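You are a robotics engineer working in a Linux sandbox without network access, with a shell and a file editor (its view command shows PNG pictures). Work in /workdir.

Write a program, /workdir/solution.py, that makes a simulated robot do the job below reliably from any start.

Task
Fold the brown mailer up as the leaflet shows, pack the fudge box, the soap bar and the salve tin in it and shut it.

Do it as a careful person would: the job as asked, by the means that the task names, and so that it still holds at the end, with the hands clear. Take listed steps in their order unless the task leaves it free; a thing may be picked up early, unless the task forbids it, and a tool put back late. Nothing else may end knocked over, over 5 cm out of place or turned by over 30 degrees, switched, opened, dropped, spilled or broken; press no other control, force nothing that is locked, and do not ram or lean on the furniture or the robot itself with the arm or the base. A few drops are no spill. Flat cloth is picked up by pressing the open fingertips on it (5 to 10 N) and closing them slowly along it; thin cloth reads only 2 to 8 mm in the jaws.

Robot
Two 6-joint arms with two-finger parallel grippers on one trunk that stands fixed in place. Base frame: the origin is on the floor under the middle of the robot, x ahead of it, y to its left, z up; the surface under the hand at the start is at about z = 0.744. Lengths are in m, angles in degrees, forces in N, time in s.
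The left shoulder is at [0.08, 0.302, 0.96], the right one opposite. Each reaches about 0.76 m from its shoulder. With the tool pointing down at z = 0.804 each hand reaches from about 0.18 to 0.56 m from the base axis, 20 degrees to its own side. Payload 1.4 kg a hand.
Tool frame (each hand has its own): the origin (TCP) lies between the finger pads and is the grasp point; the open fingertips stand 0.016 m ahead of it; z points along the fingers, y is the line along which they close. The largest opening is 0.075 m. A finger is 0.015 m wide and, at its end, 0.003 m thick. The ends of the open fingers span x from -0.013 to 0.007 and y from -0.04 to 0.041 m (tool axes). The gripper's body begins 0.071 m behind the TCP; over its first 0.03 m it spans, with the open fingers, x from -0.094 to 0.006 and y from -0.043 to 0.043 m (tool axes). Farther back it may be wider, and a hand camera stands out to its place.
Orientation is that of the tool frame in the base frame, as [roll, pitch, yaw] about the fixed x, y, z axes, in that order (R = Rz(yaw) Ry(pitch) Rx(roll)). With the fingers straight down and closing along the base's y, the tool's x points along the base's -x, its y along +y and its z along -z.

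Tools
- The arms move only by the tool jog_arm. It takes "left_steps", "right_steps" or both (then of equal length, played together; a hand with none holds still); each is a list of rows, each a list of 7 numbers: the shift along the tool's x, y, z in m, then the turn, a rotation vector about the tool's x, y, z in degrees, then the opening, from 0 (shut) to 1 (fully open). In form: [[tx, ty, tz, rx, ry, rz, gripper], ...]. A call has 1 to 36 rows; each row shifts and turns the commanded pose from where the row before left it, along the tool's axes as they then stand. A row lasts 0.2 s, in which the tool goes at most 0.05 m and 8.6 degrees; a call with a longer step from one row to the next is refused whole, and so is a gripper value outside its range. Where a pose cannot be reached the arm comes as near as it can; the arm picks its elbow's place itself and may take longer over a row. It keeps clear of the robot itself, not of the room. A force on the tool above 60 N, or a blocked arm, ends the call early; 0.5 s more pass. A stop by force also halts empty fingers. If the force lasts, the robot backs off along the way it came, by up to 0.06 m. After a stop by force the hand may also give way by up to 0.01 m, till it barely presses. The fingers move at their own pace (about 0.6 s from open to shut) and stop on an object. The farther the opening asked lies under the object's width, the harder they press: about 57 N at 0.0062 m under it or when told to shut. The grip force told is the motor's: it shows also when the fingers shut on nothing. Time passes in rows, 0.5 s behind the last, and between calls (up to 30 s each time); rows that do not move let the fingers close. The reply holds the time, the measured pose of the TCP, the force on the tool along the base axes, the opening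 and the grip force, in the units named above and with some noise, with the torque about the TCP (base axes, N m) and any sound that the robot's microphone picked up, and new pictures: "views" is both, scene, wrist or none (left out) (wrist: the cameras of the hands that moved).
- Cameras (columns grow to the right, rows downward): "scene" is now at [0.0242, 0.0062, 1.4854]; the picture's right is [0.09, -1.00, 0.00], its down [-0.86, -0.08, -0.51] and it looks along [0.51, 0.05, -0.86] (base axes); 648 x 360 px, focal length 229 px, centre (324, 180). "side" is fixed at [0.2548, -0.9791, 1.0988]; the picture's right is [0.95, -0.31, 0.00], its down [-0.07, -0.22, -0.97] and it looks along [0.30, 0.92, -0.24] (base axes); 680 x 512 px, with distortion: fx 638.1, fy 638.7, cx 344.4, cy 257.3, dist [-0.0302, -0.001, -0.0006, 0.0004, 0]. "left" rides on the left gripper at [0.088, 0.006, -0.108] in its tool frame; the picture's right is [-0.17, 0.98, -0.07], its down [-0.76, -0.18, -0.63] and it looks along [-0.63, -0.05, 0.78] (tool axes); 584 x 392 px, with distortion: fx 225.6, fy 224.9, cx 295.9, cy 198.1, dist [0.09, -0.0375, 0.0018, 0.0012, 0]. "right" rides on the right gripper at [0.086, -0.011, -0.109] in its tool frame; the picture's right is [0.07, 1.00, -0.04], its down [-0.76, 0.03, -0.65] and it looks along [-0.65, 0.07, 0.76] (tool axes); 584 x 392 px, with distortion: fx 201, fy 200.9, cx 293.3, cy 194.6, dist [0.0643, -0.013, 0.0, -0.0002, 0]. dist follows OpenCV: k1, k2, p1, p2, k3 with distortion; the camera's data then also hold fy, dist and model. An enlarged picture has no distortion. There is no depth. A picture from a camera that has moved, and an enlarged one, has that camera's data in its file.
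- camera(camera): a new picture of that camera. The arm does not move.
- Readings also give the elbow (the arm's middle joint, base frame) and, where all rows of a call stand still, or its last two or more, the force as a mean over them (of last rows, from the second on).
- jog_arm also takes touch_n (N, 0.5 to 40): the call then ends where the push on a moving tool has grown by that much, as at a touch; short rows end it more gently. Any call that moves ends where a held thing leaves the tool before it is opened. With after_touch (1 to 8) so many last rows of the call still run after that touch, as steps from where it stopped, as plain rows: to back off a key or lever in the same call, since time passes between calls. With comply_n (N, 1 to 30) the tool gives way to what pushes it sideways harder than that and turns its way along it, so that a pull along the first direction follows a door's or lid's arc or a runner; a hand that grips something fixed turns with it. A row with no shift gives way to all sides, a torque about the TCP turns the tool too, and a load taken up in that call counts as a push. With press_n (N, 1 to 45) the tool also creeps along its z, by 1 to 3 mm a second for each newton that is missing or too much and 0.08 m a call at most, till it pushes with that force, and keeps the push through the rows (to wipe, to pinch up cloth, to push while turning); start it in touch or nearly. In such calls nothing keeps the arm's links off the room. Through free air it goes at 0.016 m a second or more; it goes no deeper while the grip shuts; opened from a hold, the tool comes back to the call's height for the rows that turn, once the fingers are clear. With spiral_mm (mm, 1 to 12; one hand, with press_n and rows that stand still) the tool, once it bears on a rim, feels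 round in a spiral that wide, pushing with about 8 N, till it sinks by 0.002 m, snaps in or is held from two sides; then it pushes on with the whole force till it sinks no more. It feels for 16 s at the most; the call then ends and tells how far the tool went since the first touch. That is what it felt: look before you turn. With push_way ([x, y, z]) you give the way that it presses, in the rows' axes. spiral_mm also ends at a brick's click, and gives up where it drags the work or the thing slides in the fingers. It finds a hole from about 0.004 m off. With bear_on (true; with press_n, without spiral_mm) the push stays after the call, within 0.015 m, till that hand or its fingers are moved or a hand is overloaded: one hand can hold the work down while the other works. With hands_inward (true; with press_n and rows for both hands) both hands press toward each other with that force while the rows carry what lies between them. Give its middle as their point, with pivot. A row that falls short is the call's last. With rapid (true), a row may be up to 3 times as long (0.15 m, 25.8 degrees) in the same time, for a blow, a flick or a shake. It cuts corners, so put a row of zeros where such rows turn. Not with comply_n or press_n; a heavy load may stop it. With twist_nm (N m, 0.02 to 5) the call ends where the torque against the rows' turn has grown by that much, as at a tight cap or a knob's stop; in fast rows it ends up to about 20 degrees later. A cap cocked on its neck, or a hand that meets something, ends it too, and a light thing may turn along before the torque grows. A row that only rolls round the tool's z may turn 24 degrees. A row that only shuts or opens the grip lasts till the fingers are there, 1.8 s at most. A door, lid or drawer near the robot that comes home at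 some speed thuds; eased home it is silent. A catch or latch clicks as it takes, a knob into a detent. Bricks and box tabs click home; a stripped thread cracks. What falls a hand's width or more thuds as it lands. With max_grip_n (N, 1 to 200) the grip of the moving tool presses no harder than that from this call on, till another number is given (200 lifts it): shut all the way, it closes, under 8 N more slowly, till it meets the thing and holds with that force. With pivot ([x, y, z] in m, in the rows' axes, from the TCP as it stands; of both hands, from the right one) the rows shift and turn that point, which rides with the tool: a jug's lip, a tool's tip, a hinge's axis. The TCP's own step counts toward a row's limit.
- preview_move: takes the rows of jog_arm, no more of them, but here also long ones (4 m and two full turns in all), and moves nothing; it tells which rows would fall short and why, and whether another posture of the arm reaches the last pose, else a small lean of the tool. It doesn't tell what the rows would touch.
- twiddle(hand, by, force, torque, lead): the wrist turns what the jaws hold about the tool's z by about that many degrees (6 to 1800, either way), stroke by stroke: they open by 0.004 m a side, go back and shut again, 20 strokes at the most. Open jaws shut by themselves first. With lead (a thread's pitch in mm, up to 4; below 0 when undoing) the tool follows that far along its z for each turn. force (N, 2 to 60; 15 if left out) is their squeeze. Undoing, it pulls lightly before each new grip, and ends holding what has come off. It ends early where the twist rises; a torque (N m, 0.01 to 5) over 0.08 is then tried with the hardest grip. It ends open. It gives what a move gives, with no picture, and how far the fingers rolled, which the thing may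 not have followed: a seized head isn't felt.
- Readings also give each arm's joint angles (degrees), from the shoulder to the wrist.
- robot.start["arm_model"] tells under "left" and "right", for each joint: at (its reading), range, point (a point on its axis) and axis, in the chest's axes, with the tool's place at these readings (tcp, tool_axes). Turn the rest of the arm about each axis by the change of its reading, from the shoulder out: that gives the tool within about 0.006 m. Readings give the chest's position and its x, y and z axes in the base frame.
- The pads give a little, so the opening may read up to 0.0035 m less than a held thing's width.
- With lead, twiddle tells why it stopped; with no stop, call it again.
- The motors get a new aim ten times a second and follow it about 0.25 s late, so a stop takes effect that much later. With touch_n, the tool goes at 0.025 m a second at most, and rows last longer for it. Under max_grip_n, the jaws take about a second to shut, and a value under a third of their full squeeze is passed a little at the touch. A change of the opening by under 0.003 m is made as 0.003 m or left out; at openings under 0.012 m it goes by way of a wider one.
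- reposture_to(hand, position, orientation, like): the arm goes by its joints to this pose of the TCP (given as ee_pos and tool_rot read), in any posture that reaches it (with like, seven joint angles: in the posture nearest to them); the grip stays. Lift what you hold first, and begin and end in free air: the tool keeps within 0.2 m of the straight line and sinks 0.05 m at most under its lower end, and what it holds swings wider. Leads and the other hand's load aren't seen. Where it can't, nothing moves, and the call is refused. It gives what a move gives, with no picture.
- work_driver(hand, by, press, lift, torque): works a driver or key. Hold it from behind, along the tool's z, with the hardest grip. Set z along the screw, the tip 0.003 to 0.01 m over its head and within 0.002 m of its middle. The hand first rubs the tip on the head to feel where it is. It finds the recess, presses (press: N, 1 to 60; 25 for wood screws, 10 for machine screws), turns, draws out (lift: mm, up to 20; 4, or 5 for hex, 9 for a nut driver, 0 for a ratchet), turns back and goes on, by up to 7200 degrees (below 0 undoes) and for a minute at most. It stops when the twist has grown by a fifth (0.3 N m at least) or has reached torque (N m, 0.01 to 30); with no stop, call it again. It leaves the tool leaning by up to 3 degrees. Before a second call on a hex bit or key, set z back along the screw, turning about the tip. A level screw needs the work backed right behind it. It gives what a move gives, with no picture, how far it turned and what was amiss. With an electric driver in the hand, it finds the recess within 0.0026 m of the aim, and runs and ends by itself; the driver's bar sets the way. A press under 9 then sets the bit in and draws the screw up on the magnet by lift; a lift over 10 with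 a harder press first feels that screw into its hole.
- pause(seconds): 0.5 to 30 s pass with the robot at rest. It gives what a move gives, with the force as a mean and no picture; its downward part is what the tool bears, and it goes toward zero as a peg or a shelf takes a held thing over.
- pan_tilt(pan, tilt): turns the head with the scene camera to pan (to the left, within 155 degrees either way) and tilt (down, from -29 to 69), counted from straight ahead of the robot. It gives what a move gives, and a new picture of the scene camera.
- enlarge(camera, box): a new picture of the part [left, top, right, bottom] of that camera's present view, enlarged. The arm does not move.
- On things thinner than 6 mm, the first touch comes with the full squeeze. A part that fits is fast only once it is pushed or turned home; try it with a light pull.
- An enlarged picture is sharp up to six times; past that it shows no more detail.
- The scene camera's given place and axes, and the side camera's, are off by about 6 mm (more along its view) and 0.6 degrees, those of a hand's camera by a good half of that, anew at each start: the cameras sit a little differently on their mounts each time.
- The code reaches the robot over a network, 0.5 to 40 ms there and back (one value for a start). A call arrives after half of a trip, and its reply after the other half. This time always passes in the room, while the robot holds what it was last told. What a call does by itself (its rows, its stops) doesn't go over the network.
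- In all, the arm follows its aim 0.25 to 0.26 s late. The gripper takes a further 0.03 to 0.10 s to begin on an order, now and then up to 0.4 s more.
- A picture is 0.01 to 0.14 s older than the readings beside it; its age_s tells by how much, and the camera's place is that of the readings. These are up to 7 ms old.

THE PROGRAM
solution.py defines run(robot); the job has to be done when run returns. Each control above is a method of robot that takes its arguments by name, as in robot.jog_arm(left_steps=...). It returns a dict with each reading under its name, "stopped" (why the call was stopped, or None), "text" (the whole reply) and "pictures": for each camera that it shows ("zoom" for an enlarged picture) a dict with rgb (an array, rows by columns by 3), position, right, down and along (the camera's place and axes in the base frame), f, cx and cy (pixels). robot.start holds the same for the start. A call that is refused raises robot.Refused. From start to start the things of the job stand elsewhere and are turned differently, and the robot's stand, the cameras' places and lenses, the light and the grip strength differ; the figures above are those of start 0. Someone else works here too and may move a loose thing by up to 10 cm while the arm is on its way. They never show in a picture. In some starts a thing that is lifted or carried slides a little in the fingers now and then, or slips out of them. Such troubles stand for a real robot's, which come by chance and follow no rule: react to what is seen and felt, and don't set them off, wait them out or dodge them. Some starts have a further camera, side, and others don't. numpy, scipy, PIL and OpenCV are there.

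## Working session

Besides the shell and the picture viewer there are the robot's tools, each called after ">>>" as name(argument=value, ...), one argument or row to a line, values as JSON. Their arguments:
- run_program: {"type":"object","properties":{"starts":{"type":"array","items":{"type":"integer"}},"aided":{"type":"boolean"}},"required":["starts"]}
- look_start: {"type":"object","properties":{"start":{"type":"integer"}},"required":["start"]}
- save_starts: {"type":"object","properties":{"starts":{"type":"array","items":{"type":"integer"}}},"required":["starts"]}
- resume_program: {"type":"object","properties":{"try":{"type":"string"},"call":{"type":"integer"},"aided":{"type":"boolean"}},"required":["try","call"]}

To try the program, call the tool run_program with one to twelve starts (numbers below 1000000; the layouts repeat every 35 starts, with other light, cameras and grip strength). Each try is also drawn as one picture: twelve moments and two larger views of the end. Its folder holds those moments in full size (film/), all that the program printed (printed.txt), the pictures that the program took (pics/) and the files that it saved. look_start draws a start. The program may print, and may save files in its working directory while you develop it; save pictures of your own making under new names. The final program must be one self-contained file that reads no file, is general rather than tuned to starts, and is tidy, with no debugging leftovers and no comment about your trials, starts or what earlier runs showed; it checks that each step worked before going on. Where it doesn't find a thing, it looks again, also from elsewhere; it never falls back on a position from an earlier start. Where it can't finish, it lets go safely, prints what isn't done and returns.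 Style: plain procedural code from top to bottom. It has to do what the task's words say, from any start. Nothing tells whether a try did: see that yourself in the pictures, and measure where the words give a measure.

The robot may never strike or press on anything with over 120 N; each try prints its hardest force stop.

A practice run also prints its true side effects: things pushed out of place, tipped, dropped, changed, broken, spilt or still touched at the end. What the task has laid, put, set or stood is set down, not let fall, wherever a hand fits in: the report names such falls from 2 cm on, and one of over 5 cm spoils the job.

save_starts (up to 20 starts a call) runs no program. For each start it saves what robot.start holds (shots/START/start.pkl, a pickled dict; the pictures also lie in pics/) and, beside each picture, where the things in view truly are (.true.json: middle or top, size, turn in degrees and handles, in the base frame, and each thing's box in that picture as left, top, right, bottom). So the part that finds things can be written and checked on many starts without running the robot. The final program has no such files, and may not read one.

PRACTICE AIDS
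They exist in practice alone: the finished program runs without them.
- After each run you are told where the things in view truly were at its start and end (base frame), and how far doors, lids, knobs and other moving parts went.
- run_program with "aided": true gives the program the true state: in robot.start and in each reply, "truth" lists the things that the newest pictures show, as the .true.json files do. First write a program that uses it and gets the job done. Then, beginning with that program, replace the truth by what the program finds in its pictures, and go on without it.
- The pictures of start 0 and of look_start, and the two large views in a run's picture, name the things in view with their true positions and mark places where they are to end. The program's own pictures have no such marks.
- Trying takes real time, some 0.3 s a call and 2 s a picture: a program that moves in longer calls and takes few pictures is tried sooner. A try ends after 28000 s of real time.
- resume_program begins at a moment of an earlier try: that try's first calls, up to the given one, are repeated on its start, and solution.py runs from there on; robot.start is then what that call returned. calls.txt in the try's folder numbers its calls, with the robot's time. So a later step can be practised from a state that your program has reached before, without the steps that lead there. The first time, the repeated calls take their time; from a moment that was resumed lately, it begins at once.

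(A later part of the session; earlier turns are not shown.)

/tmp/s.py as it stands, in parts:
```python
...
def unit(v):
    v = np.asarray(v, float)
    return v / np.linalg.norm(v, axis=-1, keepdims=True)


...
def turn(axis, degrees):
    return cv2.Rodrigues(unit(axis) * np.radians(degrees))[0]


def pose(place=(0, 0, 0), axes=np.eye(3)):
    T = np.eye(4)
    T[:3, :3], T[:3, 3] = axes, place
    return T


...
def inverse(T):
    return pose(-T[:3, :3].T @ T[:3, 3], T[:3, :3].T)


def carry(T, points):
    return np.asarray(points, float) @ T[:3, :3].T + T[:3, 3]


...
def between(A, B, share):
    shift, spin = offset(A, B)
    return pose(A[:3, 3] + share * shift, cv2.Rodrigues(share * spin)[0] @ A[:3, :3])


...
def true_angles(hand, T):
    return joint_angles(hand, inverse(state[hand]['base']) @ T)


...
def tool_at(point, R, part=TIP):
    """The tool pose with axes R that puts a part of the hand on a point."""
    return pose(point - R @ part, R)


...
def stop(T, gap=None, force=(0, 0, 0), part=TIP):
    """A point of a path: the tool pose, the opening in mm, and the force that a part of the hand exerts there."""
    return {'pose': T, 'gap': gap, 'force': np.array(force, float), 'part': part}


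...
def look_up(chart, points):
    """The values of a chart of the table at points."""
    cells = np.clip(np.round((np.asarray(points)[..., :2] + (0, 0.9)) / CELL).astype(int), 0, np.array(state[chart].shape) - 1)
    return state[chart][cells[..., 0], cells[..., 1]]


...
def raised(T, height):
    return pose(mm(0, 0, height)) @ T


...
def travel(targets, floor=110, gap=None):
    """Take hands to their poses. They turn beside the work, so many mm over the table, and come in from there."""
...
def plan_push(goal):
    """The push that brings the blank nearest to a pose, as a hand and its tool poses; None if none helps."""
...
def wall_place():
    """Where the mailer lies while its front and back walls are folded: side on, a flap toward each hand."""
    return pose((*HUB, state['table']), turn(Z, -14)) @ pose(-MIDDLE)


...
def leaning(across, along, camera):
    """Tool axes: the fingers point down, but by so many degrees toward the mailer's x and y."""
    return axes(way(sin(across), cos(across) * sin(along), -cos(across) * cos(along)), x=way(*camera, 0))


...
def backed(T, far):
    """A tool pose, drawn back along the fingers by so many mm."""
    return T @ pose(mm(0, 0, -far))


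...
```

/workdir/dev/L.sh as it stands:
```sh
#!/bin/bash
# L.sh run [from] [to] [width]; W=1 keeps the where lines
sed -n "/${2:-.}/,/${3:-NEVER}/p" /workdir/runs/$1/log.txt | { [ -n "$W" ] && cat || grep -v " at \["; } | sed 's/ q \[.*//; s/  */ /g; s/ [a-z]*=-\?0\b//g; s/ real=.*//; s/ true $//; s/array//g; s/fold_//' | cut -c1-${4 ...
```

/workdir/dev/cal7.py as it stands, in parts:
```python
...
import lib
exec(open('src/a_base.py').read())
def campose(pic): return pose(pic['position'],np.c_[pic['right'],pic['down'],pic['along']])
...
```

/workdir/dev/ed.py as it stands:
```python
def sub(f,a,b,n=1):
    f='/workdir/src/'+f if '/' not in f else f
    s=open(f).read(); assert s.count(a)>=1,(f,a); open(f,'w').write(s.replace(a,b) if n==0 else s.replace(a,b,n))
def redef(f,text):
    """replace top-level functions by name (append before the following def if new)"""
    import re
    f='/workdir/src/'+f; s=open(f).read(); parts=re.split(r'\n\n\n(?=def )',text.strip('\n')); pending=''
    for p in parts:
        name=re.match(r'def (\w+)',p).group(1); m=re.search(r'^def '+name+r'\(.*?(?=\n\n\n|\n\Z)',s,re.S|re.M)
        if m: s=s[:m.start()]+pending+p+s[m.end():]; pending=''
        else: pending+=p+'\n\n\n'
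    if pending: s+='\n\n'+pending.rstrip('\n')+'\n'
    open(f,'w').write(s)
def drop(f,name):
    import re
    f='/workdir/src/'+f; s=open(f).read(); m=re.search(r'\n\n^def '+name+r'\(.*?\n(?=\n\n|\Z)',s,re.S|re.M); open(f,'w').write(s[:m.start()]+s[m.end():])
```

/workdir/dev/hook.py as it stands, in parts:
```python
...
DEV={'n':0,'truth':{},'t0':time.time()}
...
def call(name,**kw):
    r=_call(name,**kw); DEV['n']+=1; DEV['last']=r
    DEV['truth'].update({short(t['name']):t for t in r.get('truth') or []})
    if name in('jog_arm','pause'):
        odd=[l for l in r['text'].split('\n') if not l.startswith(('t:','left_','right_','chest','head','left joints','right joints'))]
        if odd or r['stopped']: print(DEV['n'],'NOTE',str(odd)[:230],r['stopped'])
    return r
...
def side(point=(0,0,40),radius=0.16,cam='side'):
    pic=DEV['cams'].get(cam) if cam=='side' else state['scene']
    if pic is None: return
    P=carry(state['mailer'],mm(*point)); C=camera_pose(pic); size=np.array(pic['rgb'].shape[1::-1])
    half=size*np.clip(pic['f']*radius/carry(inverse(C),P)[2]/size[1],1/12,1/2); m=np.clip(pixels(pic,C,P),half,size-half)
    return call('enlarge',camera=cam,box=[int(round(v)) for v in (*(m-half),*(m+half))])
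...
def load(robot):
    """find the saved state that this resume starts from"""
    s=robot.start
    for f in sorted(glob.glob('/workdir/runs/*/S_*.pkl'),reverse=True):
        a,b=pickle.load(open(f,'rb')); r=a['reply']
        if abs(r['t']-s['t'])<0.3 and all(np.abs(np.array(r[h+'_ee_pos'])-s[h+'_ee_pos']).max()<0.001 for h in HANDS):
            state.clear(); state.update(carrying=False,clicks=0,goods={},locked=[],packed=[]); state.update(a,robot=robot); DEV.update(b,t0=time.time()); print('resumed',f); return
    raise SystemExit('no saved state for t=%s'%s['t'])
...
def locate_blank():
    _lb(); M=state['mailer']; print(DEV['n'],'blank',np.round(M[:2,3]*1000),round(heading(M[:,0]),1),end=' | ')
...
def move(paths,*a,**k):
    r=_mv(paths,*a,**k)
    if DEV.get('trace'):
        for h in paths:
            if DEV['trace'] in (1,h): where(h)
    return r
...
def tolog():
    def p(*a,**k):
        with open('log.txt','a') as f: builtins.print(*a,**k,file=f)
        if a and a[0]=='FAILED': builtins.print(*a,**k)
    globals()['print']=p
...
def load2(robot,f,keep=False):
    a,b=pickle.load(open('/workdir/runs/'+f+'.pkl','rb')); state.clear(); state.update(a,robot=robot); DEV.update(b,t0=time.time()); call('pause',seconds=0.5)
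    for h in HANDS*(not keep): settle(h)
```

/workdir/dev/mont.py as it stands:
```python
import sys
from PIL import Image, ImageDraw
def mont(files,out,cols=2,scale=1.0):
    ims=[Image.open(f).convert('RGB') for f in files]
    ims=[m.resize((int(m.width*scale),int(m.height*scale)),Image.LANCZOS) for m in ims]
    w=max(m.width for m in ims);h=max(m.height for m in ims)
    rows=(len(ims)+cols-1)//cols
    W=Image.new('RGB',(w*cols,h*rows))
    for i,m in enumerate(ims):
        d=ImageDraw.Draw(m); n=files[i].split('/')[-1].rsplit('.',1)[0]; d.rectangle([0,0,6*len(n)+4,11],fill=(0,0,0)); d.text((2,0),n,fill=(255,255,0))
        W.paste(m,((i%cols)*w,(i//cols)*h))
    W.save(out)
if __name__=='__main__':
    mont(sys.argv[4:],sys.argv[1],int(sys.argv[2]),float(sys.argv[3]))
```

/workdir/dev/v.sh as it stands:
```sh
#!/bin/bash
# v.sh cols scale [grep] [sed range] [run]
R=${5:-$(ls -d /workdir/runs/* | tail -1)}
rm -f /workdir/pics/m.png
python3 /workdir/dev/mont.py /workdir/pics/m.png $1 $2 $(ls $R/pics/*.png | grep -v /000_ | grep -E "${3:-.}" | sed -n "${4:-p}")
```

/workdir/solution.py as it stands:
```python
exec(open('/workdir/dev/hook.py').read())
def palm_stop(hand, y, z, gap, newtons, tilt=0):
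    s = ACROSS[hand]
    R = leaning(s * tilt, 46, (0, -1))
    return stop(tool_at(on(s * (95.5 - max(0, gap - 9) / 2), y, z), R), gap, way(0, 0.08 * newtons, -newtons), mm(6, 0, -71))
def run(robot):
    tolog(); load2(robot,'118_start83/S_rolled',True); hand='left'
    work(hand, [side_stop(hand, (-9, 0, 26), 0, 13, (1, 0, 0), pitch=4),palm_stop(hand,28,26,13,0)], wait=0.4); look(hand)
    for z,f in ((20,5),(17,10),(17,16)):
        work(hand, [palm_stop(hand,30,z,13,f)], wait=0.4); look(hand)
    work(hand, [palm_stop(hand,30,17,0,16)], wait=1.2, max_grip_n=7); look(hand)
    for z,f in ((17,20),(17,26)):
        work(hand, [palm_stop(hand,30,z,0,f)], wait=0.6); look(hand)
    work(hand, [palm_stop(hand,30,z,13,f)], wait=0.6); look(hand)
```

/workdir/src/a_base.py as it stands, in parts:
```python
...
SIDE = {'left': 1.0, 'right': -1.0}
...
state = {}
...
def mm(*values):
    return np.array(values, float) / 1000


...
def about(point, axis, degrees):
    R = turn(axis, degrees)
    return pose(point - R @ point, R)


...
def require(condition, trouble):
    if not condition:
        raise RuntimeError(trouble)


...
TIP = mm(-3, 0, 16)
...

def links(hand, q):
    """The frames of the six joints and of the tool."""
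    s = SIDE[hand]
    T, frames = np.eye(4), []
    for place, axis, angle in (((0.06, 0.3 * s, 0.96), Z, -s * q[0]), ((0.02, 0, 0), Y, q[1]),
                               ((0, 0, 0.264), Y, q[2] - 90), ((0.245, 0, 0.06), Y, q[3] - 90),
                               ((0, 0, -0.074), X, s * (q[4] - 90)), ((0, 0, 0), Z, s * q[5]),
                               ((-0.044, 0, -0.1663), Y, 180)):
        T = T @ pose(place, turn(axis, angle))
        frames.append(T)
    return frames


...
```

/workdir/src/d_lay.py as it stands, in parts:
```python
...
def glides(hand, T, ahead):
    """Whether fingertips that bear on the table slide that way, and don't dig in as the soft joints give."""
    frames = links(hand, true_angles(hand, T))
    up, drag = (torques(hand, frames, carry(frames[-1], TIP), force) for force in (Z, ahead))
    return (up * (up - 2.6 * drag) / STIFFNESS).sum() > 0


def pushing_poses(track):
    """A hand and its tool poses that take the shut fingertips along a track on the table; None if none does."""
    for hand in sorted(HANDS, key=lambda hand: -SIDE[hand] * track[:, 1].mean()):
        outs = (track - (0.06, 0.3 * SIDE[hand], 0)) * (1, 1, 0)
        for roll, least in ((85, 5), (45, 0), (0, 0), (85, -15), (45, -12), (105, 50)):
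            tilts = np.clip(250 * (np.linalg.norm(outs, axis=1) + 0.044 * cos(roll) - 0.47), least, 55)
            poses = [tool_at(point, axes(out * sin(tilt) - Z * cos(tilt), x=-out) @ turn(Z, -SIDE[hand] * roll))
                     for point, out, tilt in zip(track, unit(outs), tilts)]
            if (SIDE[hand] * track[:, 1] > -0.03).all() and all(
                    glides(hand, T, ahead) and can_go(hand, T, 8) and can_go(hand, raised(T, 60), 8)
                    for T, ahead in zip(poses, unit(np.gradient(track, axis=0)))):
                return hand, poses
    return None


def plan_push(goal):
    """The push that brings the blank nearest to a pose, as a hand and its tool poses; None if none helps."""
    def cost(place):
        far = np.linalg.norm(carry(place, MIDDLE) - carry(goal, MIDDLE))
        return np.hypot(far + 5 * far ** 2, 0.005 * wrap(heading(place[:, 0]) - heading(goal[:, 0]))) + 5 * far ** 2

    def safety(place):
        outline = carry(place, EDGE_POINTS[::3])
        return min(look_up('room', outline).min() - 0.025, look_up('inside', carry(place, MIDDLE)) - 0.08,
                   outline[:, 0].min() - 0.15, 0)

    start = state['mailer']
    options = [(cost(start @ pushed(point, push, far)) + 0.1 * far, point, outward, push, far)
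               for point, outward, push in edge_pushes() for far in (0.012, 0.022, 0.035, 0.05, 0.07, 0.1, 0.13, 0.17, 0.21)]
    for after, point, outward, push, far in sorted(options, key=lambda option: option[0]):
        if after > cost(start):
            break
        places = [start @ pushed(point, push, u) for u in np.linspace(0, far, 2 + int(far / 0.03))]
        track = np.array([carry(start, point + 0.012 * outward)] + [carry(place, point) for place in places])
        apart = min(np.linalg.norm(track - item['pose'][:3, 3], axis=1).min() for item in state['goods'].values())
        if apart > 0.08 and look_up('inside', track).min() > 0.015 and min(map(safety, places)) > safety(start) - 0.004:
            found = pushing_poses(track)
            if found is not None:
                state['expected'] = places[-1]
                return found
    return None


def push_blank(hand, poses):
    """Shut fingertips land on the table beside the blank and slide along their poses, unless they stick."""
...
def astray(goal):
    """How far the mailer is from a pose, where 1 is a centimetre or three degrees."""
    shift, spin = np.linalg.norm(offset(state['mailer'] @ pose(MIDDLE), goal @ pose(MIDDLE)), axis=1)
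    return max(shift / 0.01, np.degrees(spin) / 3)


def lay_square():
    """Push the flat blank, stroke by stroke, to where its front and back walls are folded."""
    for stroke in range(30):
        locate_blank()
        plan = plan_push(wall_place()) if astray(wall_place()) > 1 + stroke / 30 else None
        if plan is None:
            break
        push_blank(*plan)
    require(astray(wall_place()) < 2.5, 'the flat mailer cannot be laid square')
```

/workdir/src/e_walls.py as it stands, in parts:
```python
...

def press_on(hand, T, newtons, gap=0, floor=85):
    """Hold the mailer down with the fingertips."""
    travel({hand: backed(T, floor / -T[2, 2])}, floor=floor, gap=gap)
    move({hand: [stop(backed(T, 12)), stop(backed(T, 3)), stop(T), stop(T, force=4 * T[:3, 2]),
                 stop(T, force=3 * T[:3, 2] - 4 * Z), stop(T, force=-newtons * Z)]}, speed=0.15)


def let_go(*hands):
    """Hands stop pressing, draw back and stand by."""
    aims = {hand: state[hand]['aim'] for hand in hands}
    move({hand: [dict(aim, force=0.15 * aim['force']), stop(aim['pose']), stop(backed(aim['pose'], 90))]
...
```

```bash
cd /workdir && sed -i "s/not l.startswith(('t:',/not l.startswith(('stops so far','t:',/" dev/hook.py; sed -i 's/log.txt | { \[/log.txt | grep -v "N.\\] None" | { [/' dev/L.sh; W=1 dev/L.sh 117_start78 "^run 219" "SAVED back" 100 | head -16; W=1 dev/L.sh 117_start78 "SAVED ears" "lwt=78" 100 | grep " at \[" | cut -c1-60; ls runs/117_start85/film; cat > dev/q1.py <<'E'
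import pickle
exec(open('/workdir/dev/dry.py').read())
a,_=pickle.load(open('runs/117_start75/S_clear.pkl','rb')); state.update(a)
state['mailer']=pose((0.438,0.050,state['table']),turn(Z,64))
h,P=plan_push(wall_place())
for T in P[:4]: print(h,np.round(1000*carry(inverse(state['mailer'])@T,TIP)),np.round(carry(T,TIP),3),np.round(true_angles(h,T)),np.round(T[:3,2],2))
a,_=pickle.load(open('runs/117_start85/S_front.pkl','rb')); state.update(a)
T=tool_at(on(209, -15, 3), leaning(4, 23, (-0.18, -1))); print(np.round(true_angles('right',T)),carry(T,TIP),look_up('room',carry(T,HAND_CORNERS)).min(),np.round(true_angles('right',backed(T,98))))
E
python3 dev/q1.py
```

```text
run 219 t=378 moved 0,0,0.0 lfe=-28 lbe=-2 low=2 | err -0.8,0.1,-12.7
227 58 57 right at [ 20.5 -86. 47.7] err [ 0.5 9. -7.5] F [2.2 4.8 0.9] gap 75.0
 fw=28
 fw=159 lfe=-72 rfe=-72
front_wall 250 t=429 moved 0,0,0.0 fw=92 lfe=-40 rfe=-40 | err -0.4,-0.7,-0.1
SAVED front at call 252 t=431
258 58 39 left at [ -2. 279.8 37.1] err [ -2. 8.7 -12.6] F [ -1.7 -12.6 -2.7] gap 75.0
back_wall 263 t=452 moved 0,-1,0.0 t=15 | err -0.4,-1.1,-0.2
 l=-18 t=15 bw=158 lbe=-66 rbe=-66 fw=94 lfe=-40 rfe=-40
back_wall 285 t=489 moved -0,-1,0.0 bw=93 l=-3 t=11 lbe=-34 rbe=8 | err -0.7,-1.1,-0.1 true t=16
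SAVED back at call 287 t=491
391 61 74 left at [-178.5 -48.3 60.5] err [ 21. -17.3 -4. ] 
410 61 71 left at [-182.3 -46.3 59.1] err [ 17.3 -15.3 -5.4]
421 left at [-82.8 -9.1 20.3] err [-3.5 -6.1 -2.2] F [-2.1 1
00_0s.png
01_459s.png
02_561s.png
03_617s.png
04_642s.png
05_666s.png
06_704s.png
07_718s.png
08_731s.png
09_760s.png
10_796s.png
11_803s.png
left [166. -92.  -0.] [0.593 0.159 0.739] [ 10.  52. 116. -37.  86. 102.] [ 0.74 -0.2  -0.64]
left [154. -92.  -0.] [0.588 0.148 0.739] [ 11.  52. 117. -38.  86. 102.] [ 0.74 -0.21 -0.64]
left [ 131. -108.   -0.] [0.592 0.12  0.739] [ 14.  53. 113. -35.  86. 102.] [ 0.73 -0.25 -0.64]
left [ 106. -121.   -0.] [0.593 0.092 0.739] [ 17.  54. 110. -33.  87. 103.] [ 0.71 -0.28 -0.64]
[ 18.  86.  14.  65.  72. -46.] [ 0.582 -0.099  0.752] 0.046968997 [ 15.  68.  29.  69.  72. -49.]
```

```bash
cd /workdir && ls runs/117_start75/pics | grep -c side; cat > solution.py <<'E'
exec(open('/workdir/dev/hook.py').read())
def run(robot):
    tolog(); load2(robot,'117_start75/S_clear'); state['mailer']=pose((0.438,0.050,state['table']),turn(Z,64))
    hand,poses=plan_push(wall_place())
    ways = unit(np.gradient([carry(T, TIP) for T in poses], axis=0))
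    path = [stop(raised(T, -1), force=1.1 * ahead - 1.2 * Z) for T, ahead in zip(poses, ways)]
    travel({hand: raised(poses[0], 55)}, floor=55, gap=0); DEV['trace']=1
    for s in [stop(raised(poses[0], up)) for up in (14, 6, 1, -3, -5)] + [path[1]]+[dict(path[2],pose=between(path[1]['pose'],path[2]['pose'],u)) for u in (0.33,0.66,1)]:
        move({hand:[s]},speed=0.1)
    call('camera',camera=hand); side((150,-92,0),0.12,'scene'); side((150,-92,0),0.1)
E
```

```text
72
```

>>> resume_program(
  try="117_start75",
  call=105,
)

```text
start 75: the program ran to its end; ended at 177 s after 16 calls; force stops 0; side effects: farm box right front ear is still touched; picture: runs/122_start75/film.png
truly, at the start (base frame, m): brown mailer middle [0.406, -0.059, 0.741], turned 144.0 degrees; fudge box middle [0.446, 0.377, 0.75], turned 34.0 degrees; brown mailer inside top [0.404, -0.062, 0.743], turned 144.0 degrees; soap bar middle [0.28, 0.287, 0.75], turned 15.0 degrees; salve tin middle [0.315, -0.46, 0.749], turned 4.0 degrees; brown mailer back wall middle [0.353, -0.133, 0.741], turned to -0.0 degrees (shut 90.0, open 0.0); brown mailer right front ear middle [0.36, 0.085, 0.741], turned to -0.0 degrees (shut 90.0, open 0.0); brown mailer right back ear middle [0.255, -0.061, 0.741], turned to 0.0 degrees (shut 90.0, open 0.0); brown mailer right wall top middle [0.271, 0.038, 0.741], turned to 0.0 degrees (shut 90.0, open 0.0); brown mailer right inner wall middle [0.242, 0.059, 0.741], turned to 0.0 degrees (shut 90.0, open 0.0); brown mailer right outer wall middle [0.3, 0.018, 0.741], turned to -0.0 degrees (shut 90.0, open 0.0); brown mailer lid middle [0.301, -0.206, 0.741], turned to -0.0 degrees (shut 90.0, open 0.0); brown mailer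 right lid wing middle [0.21, -0.142, 0.741], turned to 0.0 degrees (shut 90.0, open 0.0); brown mailer left back ear middle [0.452, -0.203, 0.741], turned to 0.0 degrees (shut 90.0, open 0.0); brown mailer front wall middle [0.459, 0.015, 0.741], turned to 0.0 degrees (shut 90.0, open 0.0); brown mailer left lid wing middle [0.391, -0.271, 0.741], turned to 0.0 degrees (shut 90.0, open 0.0)
truly, at the end (base frame, m): brown mailer middle [0.429, 0.044, 0.741], turned 62.0 degrees; fudge box middle [0.486, 0.447, 0.75], turned 36.0 degrees; brown mailer inside top [0.426, 0.045, 0.743], turned 62.0 degrees; soap bar middle [0.29, 0.402, 0.75], turned 56.0 degrees; salve tin middle [0.315, -0.46, 0.749], turned 4.0 degrees; brown mailer right front ear middle [0.566, 0.108, 0.741], turned to -0.0 degrees (shut 90.0, open 0.0); brown mailer right outer wall middle [0.491, 0.159, 0.741], turned to -0.0 degrees (shut 90.0, open 0.0); brown mailer right wall top middle [0.508, 0.191, 0.741], turned to 0.0 degrees (shut 90.0, open 0.0); brown mailer right inner wall middle [0.525, 0.222, 0.741], turned to 0.1 degrees (shut 90.0, open 0.0); brown mailer front wall middle [0.51, 0.001, 0.741], turned to -0.0 degrees (shut 90.0, open 0.0); brown mailer left inner wall middle [0.334, -0.135, 0.741], turned to 0.0 degrees (shut 90.0, open 0.0); brown mailer right back ear middle [0.407, 0.193, 0.741], turned to 0.0 degrees (shut 90.0, open 0.0); brown mailer left front ear middle [0.452, -0.106, 0.741], turned to 0.0 degrees (shut 90.0, open 0.0); brown mailer left wall top middle [0.351, -0.104, 0.741], turned to -0.0 degrees (shut 90.0, open 0.0); brown mailer left outer wall middle [0.368, -0.072, 0.741], turned to 0.0 degrees (shut 90.0, open 0.0); brown mailer back wall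 middle [0.348, 0.087, 0.741], turned to 0.0 degrees (shut 90.0, open 0.0)
truly, parts that move: brown mailer back wall turns from 90 (shut) to 0 (open) degrees: -0 at the start, -0 to -0 on the way, 0 at the end; brown mailer right front ear turns from 90 (shut) to 0 (open) degrees: -0 at the start, -0 to -0 on the way, -0 at the end; brown mailer right back ear turns from 90 (shut) to 0 (open) degrees: 0 at the start, 0 to 0 on the way, 0 at the end; brown mailer right wall top turns from 90 (shut) to 0 (open) degrees: 0 at the start, 0 to 0 on the way, 0 at the end; brown mailer right inner wall turns from 90 (shut) to 0 (open) degrees: 0 at the start, 0 to 0.1 on the way, 0.1 at the end; brown mailer right outer wall turns from 90 (shut) to 0 (open) degrees: -0 at the start, -0 to -0 on the way, -0 at the end; brown mailer lid turns from 90 (shut) to 0 (open) degrees: -0 at the start, -0 to -0 on the way, 0 at the end; brown mailer right lid wing turns from 90 (shut) to 0 (open) degrees: 0 at the start, 0 to 0 on the way, 0 at the end
```

```bash
cd /workdir && W=1 dev/L.sh 122_start75; dev/v.sh 3 0.8
```

```text
68 t=167 push ('left', ([394., -25.]), 32.8)
70 left at [164.8 -92.1 13.1] err [-1.2 -0.3 -0.9] F [ 0.1 -1.7 -1.2] gap 0.0
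71 left at [165.4 -91.1 4. ] err [-0.6 0.8 -2. ] F [ 0.8 -1.8 -2. ] gap 0.0
72 left at [166.3 -91.4 1.5] err [0.3 0.4 0.5] F [ 0.7 -5.2 -4.7] gap 0.0
73 left at [166.6 -91.7 1.1] err [0.6 0.1 4.1] F [ 0.8 -6.3 -7.7] gap 0.0
74 left at [164.1 -92.4 1. ] err [-1.9 -0.6 6. ] F [ 0.2 -8.9 -6.8] gap 0.0
75 left at [161.9 -92.4 1.5] err [ 7.9 -0.6 2.5] F [-3.3 -1.4 -2.1] gap 0.0
76 left at [161.1 -93.1 0.8] err [14.8 3.9 1.8] F [ -3. -14.4 -9.5] gap 0.0
77 left at [156. -94.8 1.4] err [17.5 7.5 2.4] F [-2.5 -2.7 -1.4] gap 0.0
78 left at [ 131.3 -110.4 4.2] err [ 0.8 -2.7 5.2] F [-1.4 -1.7 -2.6] gap 0.0
```

View /workdir/pics/m.png

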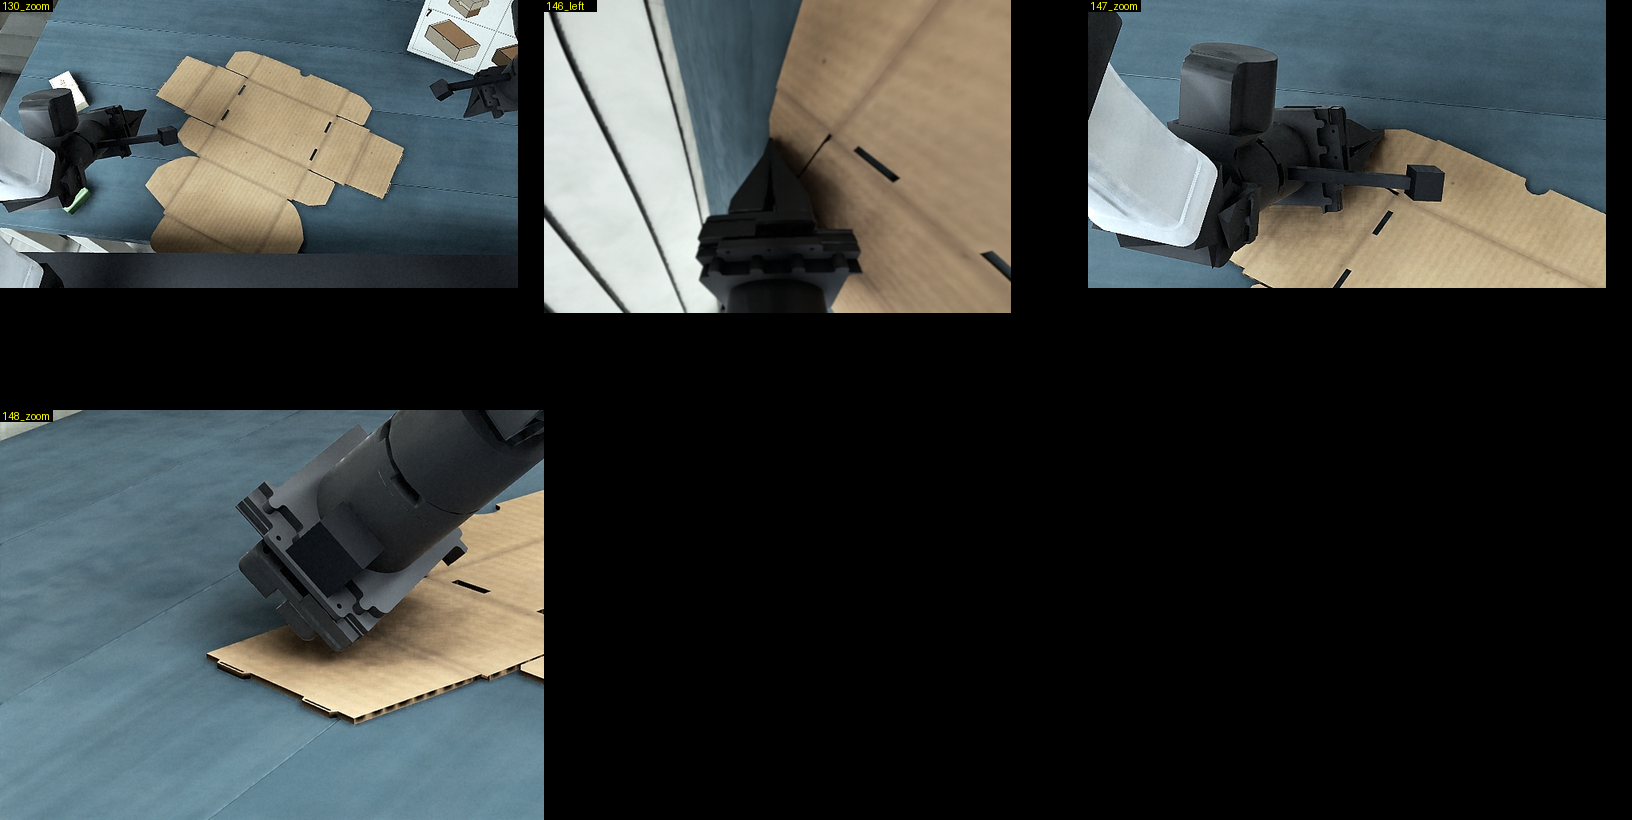

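```bash
cd /workdir && grep -l plan_push dev/*.py; python3 - <<'E'
exec(open('/workdir/dev/ed.py').read())
sub('d_lay.py',"(45, -12), (105, 50)):","(45, -12), (105, 42), (98, 47)):")
sub('d_lay.py',"""    frames = links(hand, true_angles(hand, T))
    up, drag =""","""    if carry(T, SHUT_HAND_CORNERS)[:, 2].min() < state['table'] + 0.013:
        return False
    frames = links(hand, true_angles(hand, T))
    up, drag =""")
sub('a_base.py',"\n\n\ndef links(","\nSHUT_HAND_CORNERS = mm(*[(x, s * y, z) for s in (-1, 1) for x, y, z in ((-100, 27, -57), (-94, 48, -73), (6, 48, -73))])\n\n\ndef links(")
sub('d_lay.py','def plan_push(goal):','def plan_push(goal, in_vain):')
sub('d_lay.py','''as a hand and its tool poses; None if none helps."""
    def cost''','''as a hand and its tool poses; None if none helps."""
    def cost''')
sub('d_lay.py','''            break
        places = [start @''','''            break
        if any(np.linalg.norm(carry(start, point) - spot) < 0.05 for spot in in_vain):
            continue
        places = [start @''')
redef('d_lay.py','''def lay_square():
    """Push the flat blank, stroke by stroke, to where its front and back walls are folded."""
    in_vain = []
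    locate_blank()
    for stroke in range(30):
        before = state['mailer']
        plan = plan_push(wall_place(), in_vain) if astray(wall_place()) > 1 + stroke / 30 else None
        if plan is None:
            break
        push_blank(*plan)
        locate_blank()
        in_vain = in_vain + [carry(plan[1][1], TIP)] if astray(before) < 0.6 else []
    require(astray(wall_place()) < 2.5, 'the flat mailer cannot be laid square')
''')
redef('e_walls.py','''def press_on(hand, T, newtons, gap=0, floor=85):
    """Hold the mailer down with the fingertips. Far from the shoulder they lean out, so that the elbow stays bent."""
    tip = carry(T, TIP)
    for _ in range(12):
        if true_angles(hand, T)[2] < 42:
            T = about(tip, np.cross(tip - (0.06, 0.3 * SIDE[hand], 0), Z), 1) @ T
    travel({hand: backed(T, floor / -T[2, 2])}, floor=floor, gap=gap)
    move({hand: [stop(backed(T, 12)), stop(backed(T, 3)), stop(T), stop(T, force=4 * T[:3, 2]),
                 stop(T, force=3 * T[:3, 2] - 4 * Z), stop(T, force=-newtons * Z)]}, speed=0.15)
''')
E
cat > dev/q2.py <<'E'
# offline planner check on all layouts
import pickle,json,sys
from multiprocessing import Pool
exec(open('/workdir/dev/dry.py').read())
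a,_=pickle.load(open('runs/117_start75/S_clear.pkl','rb'))
def one(n):
    state.update(a); t=json.load(open(glob.glob(f'shots/{n}/pics/*scene.true.json')[0])); t=t if isinstance(t,list) else t['things']
    b=[x for x in t if x['name']=='brown mailer'][0]; state['mailer']=pose((*b['centre'][:2],state['table']),turn(Z,b['yaw'])); state['room']=state['room']*0+1
    for k in range(20):
        if astray(wall_place())<1 or plan_push(wall_place(),[]) is None: break
        state['mailer']=state['expected']
    return f'{n}:{k}'+('' if astray(wall_place())<1.5 else f'!{astray(wall_place()):.1f}')
print(*Pool(4).map(one,range(35)))
E
time python3 dev/q2.py; for d in runs/11[57]_*; do echo -n "$(grep -o push\ \( $d/log.txt | wc -l) "; done
```

```text
dev/hook.py
dev/lay3.py
dev/p4.py
dev/q1.py
0:4 1:3 2:3 3:3 4:3 5:8 6:2 7:2 8:3 9:6 10:5 11:3 12:4 13:1 14:2 15:6 16:6 17:3 18:3 19:6 20:3 21:2 22:4 23:2 24:2 25:7 26:4 27:3 28:7 29:5 30:3 31:3 32:6 33:5 34:5
2 3 3 3 4 16 8 2 2 7 5 4 7 2 9 7 
real	0m24.954s
user	0m47.921s
sys	0m0.075s
```

```bash
cd /workdir && ls && wc -l src/*.py && cat dev/hook.py && cat dev/build.py
```

```text
dev
pics
runs
shots
solution.py
src
start0
  303 src/a_base.py
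  294 src/b_model.py
  145 src/b_observe.py
  145 src/c_items.py
  287 src/d_lay.py
  264 src/e_walls.py
  153 src/f_sides.py
   95 src/g_pack.py
  146 src/h_lid.py
   62 src/i_run.py
 1894 total
# dev harness: exec'd by the dev solution.py
import glob,pickle,time,os,traceback
for _f in sorted(glob.glob('/workdir/src/*.py')): exec(compile(open(_f).read(),_f,'exec'))
np.set_printoptions(precision=4,suppress=True,linewidth=170,legacy='1.25')
DEV={'n':0,'truth':{},'t0':time.time()}
_call=call
def short(n): return n.replace('brown mailer ','').replace('brown mailer','floor').replace('lid wing','wing').replace('tuck flap','tuck')
def call(name,**kw):
    r=_call(name,**kw); DEV['n']+=1; DEV['last']=r
    DEV['truth'].update({short(t['name']):t for t in r.get('truth') or []})
    if name in('jog_arm','pause'):
        odd=[l for l in r['text'].split('\n') if not l.startswith(('stops so far','t:','left_','right_','chest','head','left joints','right joints'))]
        if odd or r['stopped']: print(DEV['n'],'NOTE',str(odd)[:230],r['stopped'])
    return r
def true_folds(): return {k:v['now'] for k,v in DEV['truth'].items() if 'now' in v}
def abbr(d): return ' '.join(''.join(w[0] for w in k.split())+f'={v:.0f}' for k,v in d.items() if abs(v)>0.9)
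def truth(tag=''):
    call('camera',camera='scene'); b=DEV['truth'].get('floor')
    print(DEV['n'],tag,f"t={state['reply']['t']:.0f}",(b['centre'],b['yaw'],b['tilt']) if b else '',abbr(true_folds()))
def where(hand,tag=''):
    a=state[hand]['aim']; T=tool_pose(hand); Mi=inverse(state['mailer']); r=state['reply']
    p=carry(Mi@T,a['part'])*1000
    print(DEV['n'],tag,hand,'at',np.round(p,1),'err',np.round(p-carry(Mi@a['pose'],a['part'])*1000,1),'F',np.round(-Mi[:3,:3]@r.get(hand+'_mean force',r[hand+'_force']),1),'gap',round(opening(hand)*1000,1),'q',np.round(true_angles(hand,T)))
def side(point=(0,0,40),radius=0.16,cam='side'):
    pic=DEV['cams'].get(cam) if cam=='side' else state['scene']
    if pic is None: return
    P=carry(state['mailer'],mm(*point)); C=camera_pose(pic); size=np.array(pic['rgb'].shape[1::-1])
    half=size*np.clip(pic['f']*radius/carry(inverse(C),P)[2]/size[1],1/12,1/2); m=np.clip(pixels(pic,C,P),half,size-half)
    return call('enlarge',camera=cam,box=[int(round(v)) for v in (*(m-half),*(m+half))])
def save(tag):
    pickle.dump(({k:v for k,v in state.items() if k!='robot'},DEV),open(f"S_{tag}.pkl",'wb')); print('SAVED',tag,'at call',DEV['n'],f"t={state['reply']['t']:.0f} real={time.time()-DEV['t0']:.0f}")
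def load(robot):
    """find the saved state that this resume starts from"""
    s=robot.start
    for f in sorted(glob.glob('/workdir/runs/*/S_*.pkl'),reverse=True):
        a,b=pickle.load(open(f,'rb')); r=a['reply']
        if abs(r['t']-s['t'])<0.3 and all(np.abs(np.array(r[h+'_ee_pos'])-s[h+'_ee_pos']).max()<0.001 for h in HANDS):
            state.clear(); state.update(carrying=False,clicks=0,goods={},locked=[],packed=[]); state.update(a,robot=robot); DEV.update(b,t0=time.time()); print('resumed',f); return
    raise SystemExit('no saved state for t=%s'%s['t'])
def begin(robot):
    DEV['cams']=robot.start['pictures']; _take(robot)
def mark(tag):
    call('pause',seconds=0.5); save(tag)
_lb=locate_blank
def locate_blank():
    _lb(); M=state['mailer']; print(DEV['n'],'blank',np.round(M[:2,3]*1000),round(heading(M[:,0]),1),end=' | ')
_fa=fit_arm
def fit_arm(hand,s):
    a=_fa(hand,s); e=np.array([np.concatenate(offset(true_pose(hand,q,a),c@inverse(m@a['mount']))) for q,m,c in s]); print(hand,len(s),'rms',np.round(e.std(0)[:3]*1000,1)); return a
_mv=move
def move(paths,*a,**k):
    r=_mv(paths,*a,**k)
    if DEV.get('trace'):
        for h in paths:
            if DEV['trace'] in (1,h): where(h)
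    return r
def eye(hand,part,radius=0.012):
    pic=DEV['cams'][hand]; mount=DEV.setdefault('mount'+hand,None)
    if mount is None:
        pic=call('camera',camera=hand)['pictures'][hand]; mount=DEV['mount'+hand]=inverse(read_pose(hand))@camera_pose(pic)
    size=np.array(pic['rgb'].shape[1::-1]); half=size*np.clip(pic['f']*radius/carry(inverse(mount),part)[2]/size[1],1/16,1/2); m=np.clip(pixels(pic,mount,part),half,size-half)
    return call('enlarge',camera=hand,box=[int(round(v)) for v in (*(m-half),*(m+half))])
def true_place():
    """mailer pose from the true middles of the flat panels (truth frame)"""
    call('camera',camera='scene'); T=DEV['truth']; fo=true_folds(); P=panel_poses(np.eye(4),fo); seen=[short(t['name']) for t in DEV['last']['truth']]
    a=[];b=[]
    for n in seen:
        if n in PANELS:
            o=PANELS[n]['outline']; c=(o.min(0)+o.max(0))/2
            a.append(carry(P[n],c)); b.append(T[n]['centre'])
    a=np.array(a);b=np.array(b); A=a-a.mean(0);B=b-b.mean(0); yaw=np.degrees(np.arctan2((A[:,0]*B[:,1]-A[:,1]*B[:,0]).sum(),(A[:,:2]*B[:,:2]).sum()))
    R=turn(Z,yaw); return pose(b.mean(0)-R@a.mean(0),R)
def cheat():
    T=true_place()
    if 'world' not in DEV: DEV['world']=state['mailer']@inverse(T)
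    M=DEV['world']@T; M[2,3]=state['table']; d=inverse(state['mailer'])@M; state['mailer']=M; state['folds']={**dict.fromkeys(PANELS,0.0),**true_folds()}
    print(DEV['n'],f"t={state['reply']['t']:.0f} cheat: moved",np.round(d[:2,3]*1000,1),round(heading(d[:,0]),1),abbr(state['folds']))
def some(*keys):
    if 'side' in DEV['cams']: call('camera',camera='side')
    call('camera',camera='scene'); f=true_folds(); print('    ',' '.join(''.join(w[0] for w in k.split())+f'={v:.0f}' for k,v in f.items() if any(q in k for q in keys)))
def look(h): where(h); side((ACROSS[h]*90,0,80),0.14); some(h,'t wall','k wall','lid')
def look2(h): where(h); side((0,0,110),0.17); some('lid','tuck','wing','k wall')
def wrapf(name,after):
    f=globals()[name]
    def g(*a,**k):
        r=f(*a,**k); after(r,*a,**k); return r
    globals()[name]=g
def _item(it): return None if it is None else (it['name'],np.round(it['pose'][:2,3]*1000),round(heading(it['pose'][:,0])),np.round(it['size']*1000),round(it['doubt'],1))
def now(): return f"{DEV['n']} t={state['reply']['t']:.0f}"
wrapf('see_item',lambda r,*a,**k: print(now(),'see',a[0],_item(r)))
wrapf('pick_up',lambda r,*a,**k: print(now(),'pick',a[0],r and (r[0],round(opening(r[0])*1000,1))))
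wrapf('set_down',lambda r,*a,**k: print(now(),'set',r,np.round(a[1][:2,3]*1000)))
wrapf('plan_push',lambda r,*a,**k: print(now(),'push',r and (r[0],np.round(state['expected'][:2,3]*1000),round(heading(state['expected'][:,0]),1))))
_observe=observe; _fm=fit_mailer
def fit_mailer(pic,cam,*e):
    DEV['view']=(pic,cam); r=_fm(pic,cam,*e); DEV['match']=r[2]; return r
def observe(expected):
    import inspect
    tag=inspect.stack()[1].function; prior=(state['mailer'].copy(),dict(state['folds']))
    try: _observe(expected)
    finally:
        d=inverse(prior[0])@state['mailer']; f=state['folds']; pic,cam=DEV.pop('view'); M,tf,seen=state['mailer'],f,[]
        line=f"{tag} {now()} moved {d[0,3]*1000:.0f},{d[1,3]*1000:.0f},{heading(d[:,0]):.1f} "+abbr({k:v for k,v in f.items() if k in expected or abs(v-prior[1][k])>3})+(f" match {DEV['match']:.2f}" if DEV['match']<0.985 else '')
        if DEV['truth']:
            T=true_place(); seen=[short(t['name']) for t in DEV['last']['truth']]
            M=DEV.setdefault('world',state['mailer']@inverse(T))@T; M[2,3]=state['table']; e=inverse(M)@state['mailer']; tf={**f,**true_folds()}
            line+=f" | err {e[0,3]*1000:.1f},{e[1,3]*1000:.1f},{heading(e[:,0]):.1f} true "+' '.join(''.join(w[0] for w in k.split())+f'={tf[k]:.0f}' for k in f if k in seen and abs(f[k]-tf[k])>3)
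        print(line)
        pickle.dump(dict(tag=tag,pic=pic,cam=cam,prior=prior,expected=expected,mailer=M,folds=tf,seen=seen,truth=DEV['truth'],world=DEV.get('world'),
            state={k:v for k,v in state.items() if k not in('robot','inside','room','scene')}),open(f"V_{DEV['n']:03d}_{tag}.pkl",'wb'))
def goods():
    if not DEV['truth']: return
    T=true_place()
    print('   goods',[(n.split()[0],np.round(carry(inverse(T),t['centre'])*1000).astype(int).tolist(),round(wrap(t['yaw']-heading(T[:,0]))),t['tilt']) for n,t in DEV['truth'].items() if n in GOODS])
def inbox():
    v=close_up(on(0,0,30),0.11); goods(); print('   seen',{n[:5]:v.T.astype(int).tolist() for n,v in state['packed'].items()}); pickle.dump((v,state['mailer'],state['goods'],DEV['truth'],DEV.get('world')),open(f"B_{DEV['n']}.pkl",'wb'))
def quiet():
    for n in ('look','look2','where','some'): globals()[n]=lambda *a,**k:None
def F(n): return state['folds'].get(n,0)
STAGES='cal clear laid front back ears box packed wings shut'.split()
_run=run; _STEPS=STEPS; _take=take_over
import builtins
def tolog():
    def p(*a,**k):
        with open('log.txt','a') as f: builtins.print(*a,**k,file=f)
        if a and a[0]=='FAILED': builtins.print(*a,**k)
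    globals()['print']=p
def flow(robot,a='cal',b='shut',src=None):
    tolog()
    def stage(tag,f):
        def g():
            try: f()
            except Exception as e:
                print('FAILED',tag,now(),repr(e),[f'{f.name}:{f.lineno}' for f in traceback.extract_tb(e.__traceback__)][1:-1]); raise
            if tag=='laid' and DEV['truth']: DEV['world']=state['mailer']@inverse(true_place())
            if tag=='shut' and DEV['truth']: some('lid','tuck','t wall','k wall','top')
            mark(tag)
        return g
    globals()['STEPS']=[(stage(t,f) if STAGES.index(a)<=i<=STAGES.index(b) else (lambda:None),w) for i,(t,(f,w)) in enumerate(zip(STAGES,_STEPS))]
    globals()['take_over']=begin if a=='cal' else load if src is None else lambda r:load2(r,src)
    _run(robot)
def load2(robot,f,keep=False):
    a,b=pickle.load(open('/workdir/runs/'+f+'.pkl','rb')); state.clear(); state.update(a,robot=robot); DEV.update(b,t0=time.time()); call('pause',seconds=0.5)
    for h in HANDS*(not keep): settle(h)
# builds the self-contained program from src/, without the dev calls
import glob,re,sys
s=''.join(open(f).read() for f in sorted(glob.glob('/workdir/src/*.py')))
D=r"(?:some|where|look|look2|goods|inbox)\(.*\)"
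s=re.sub(r"^ *print\('side view'.*\n",'',s,flags=re.M)
s=re.sub(r"^ *"+D+r"\n",'',s,flags=re.M)
s=re.sub(r"; "+D+r"$",'',s,flags=re.M)
s=re.sub(r"^ *state\['expected'\].*\n",'',s,flags=re.M)
open(sys.argv[1] if len(sys.argv)>1 else '/workdir/solution.py','w').write(s)
```

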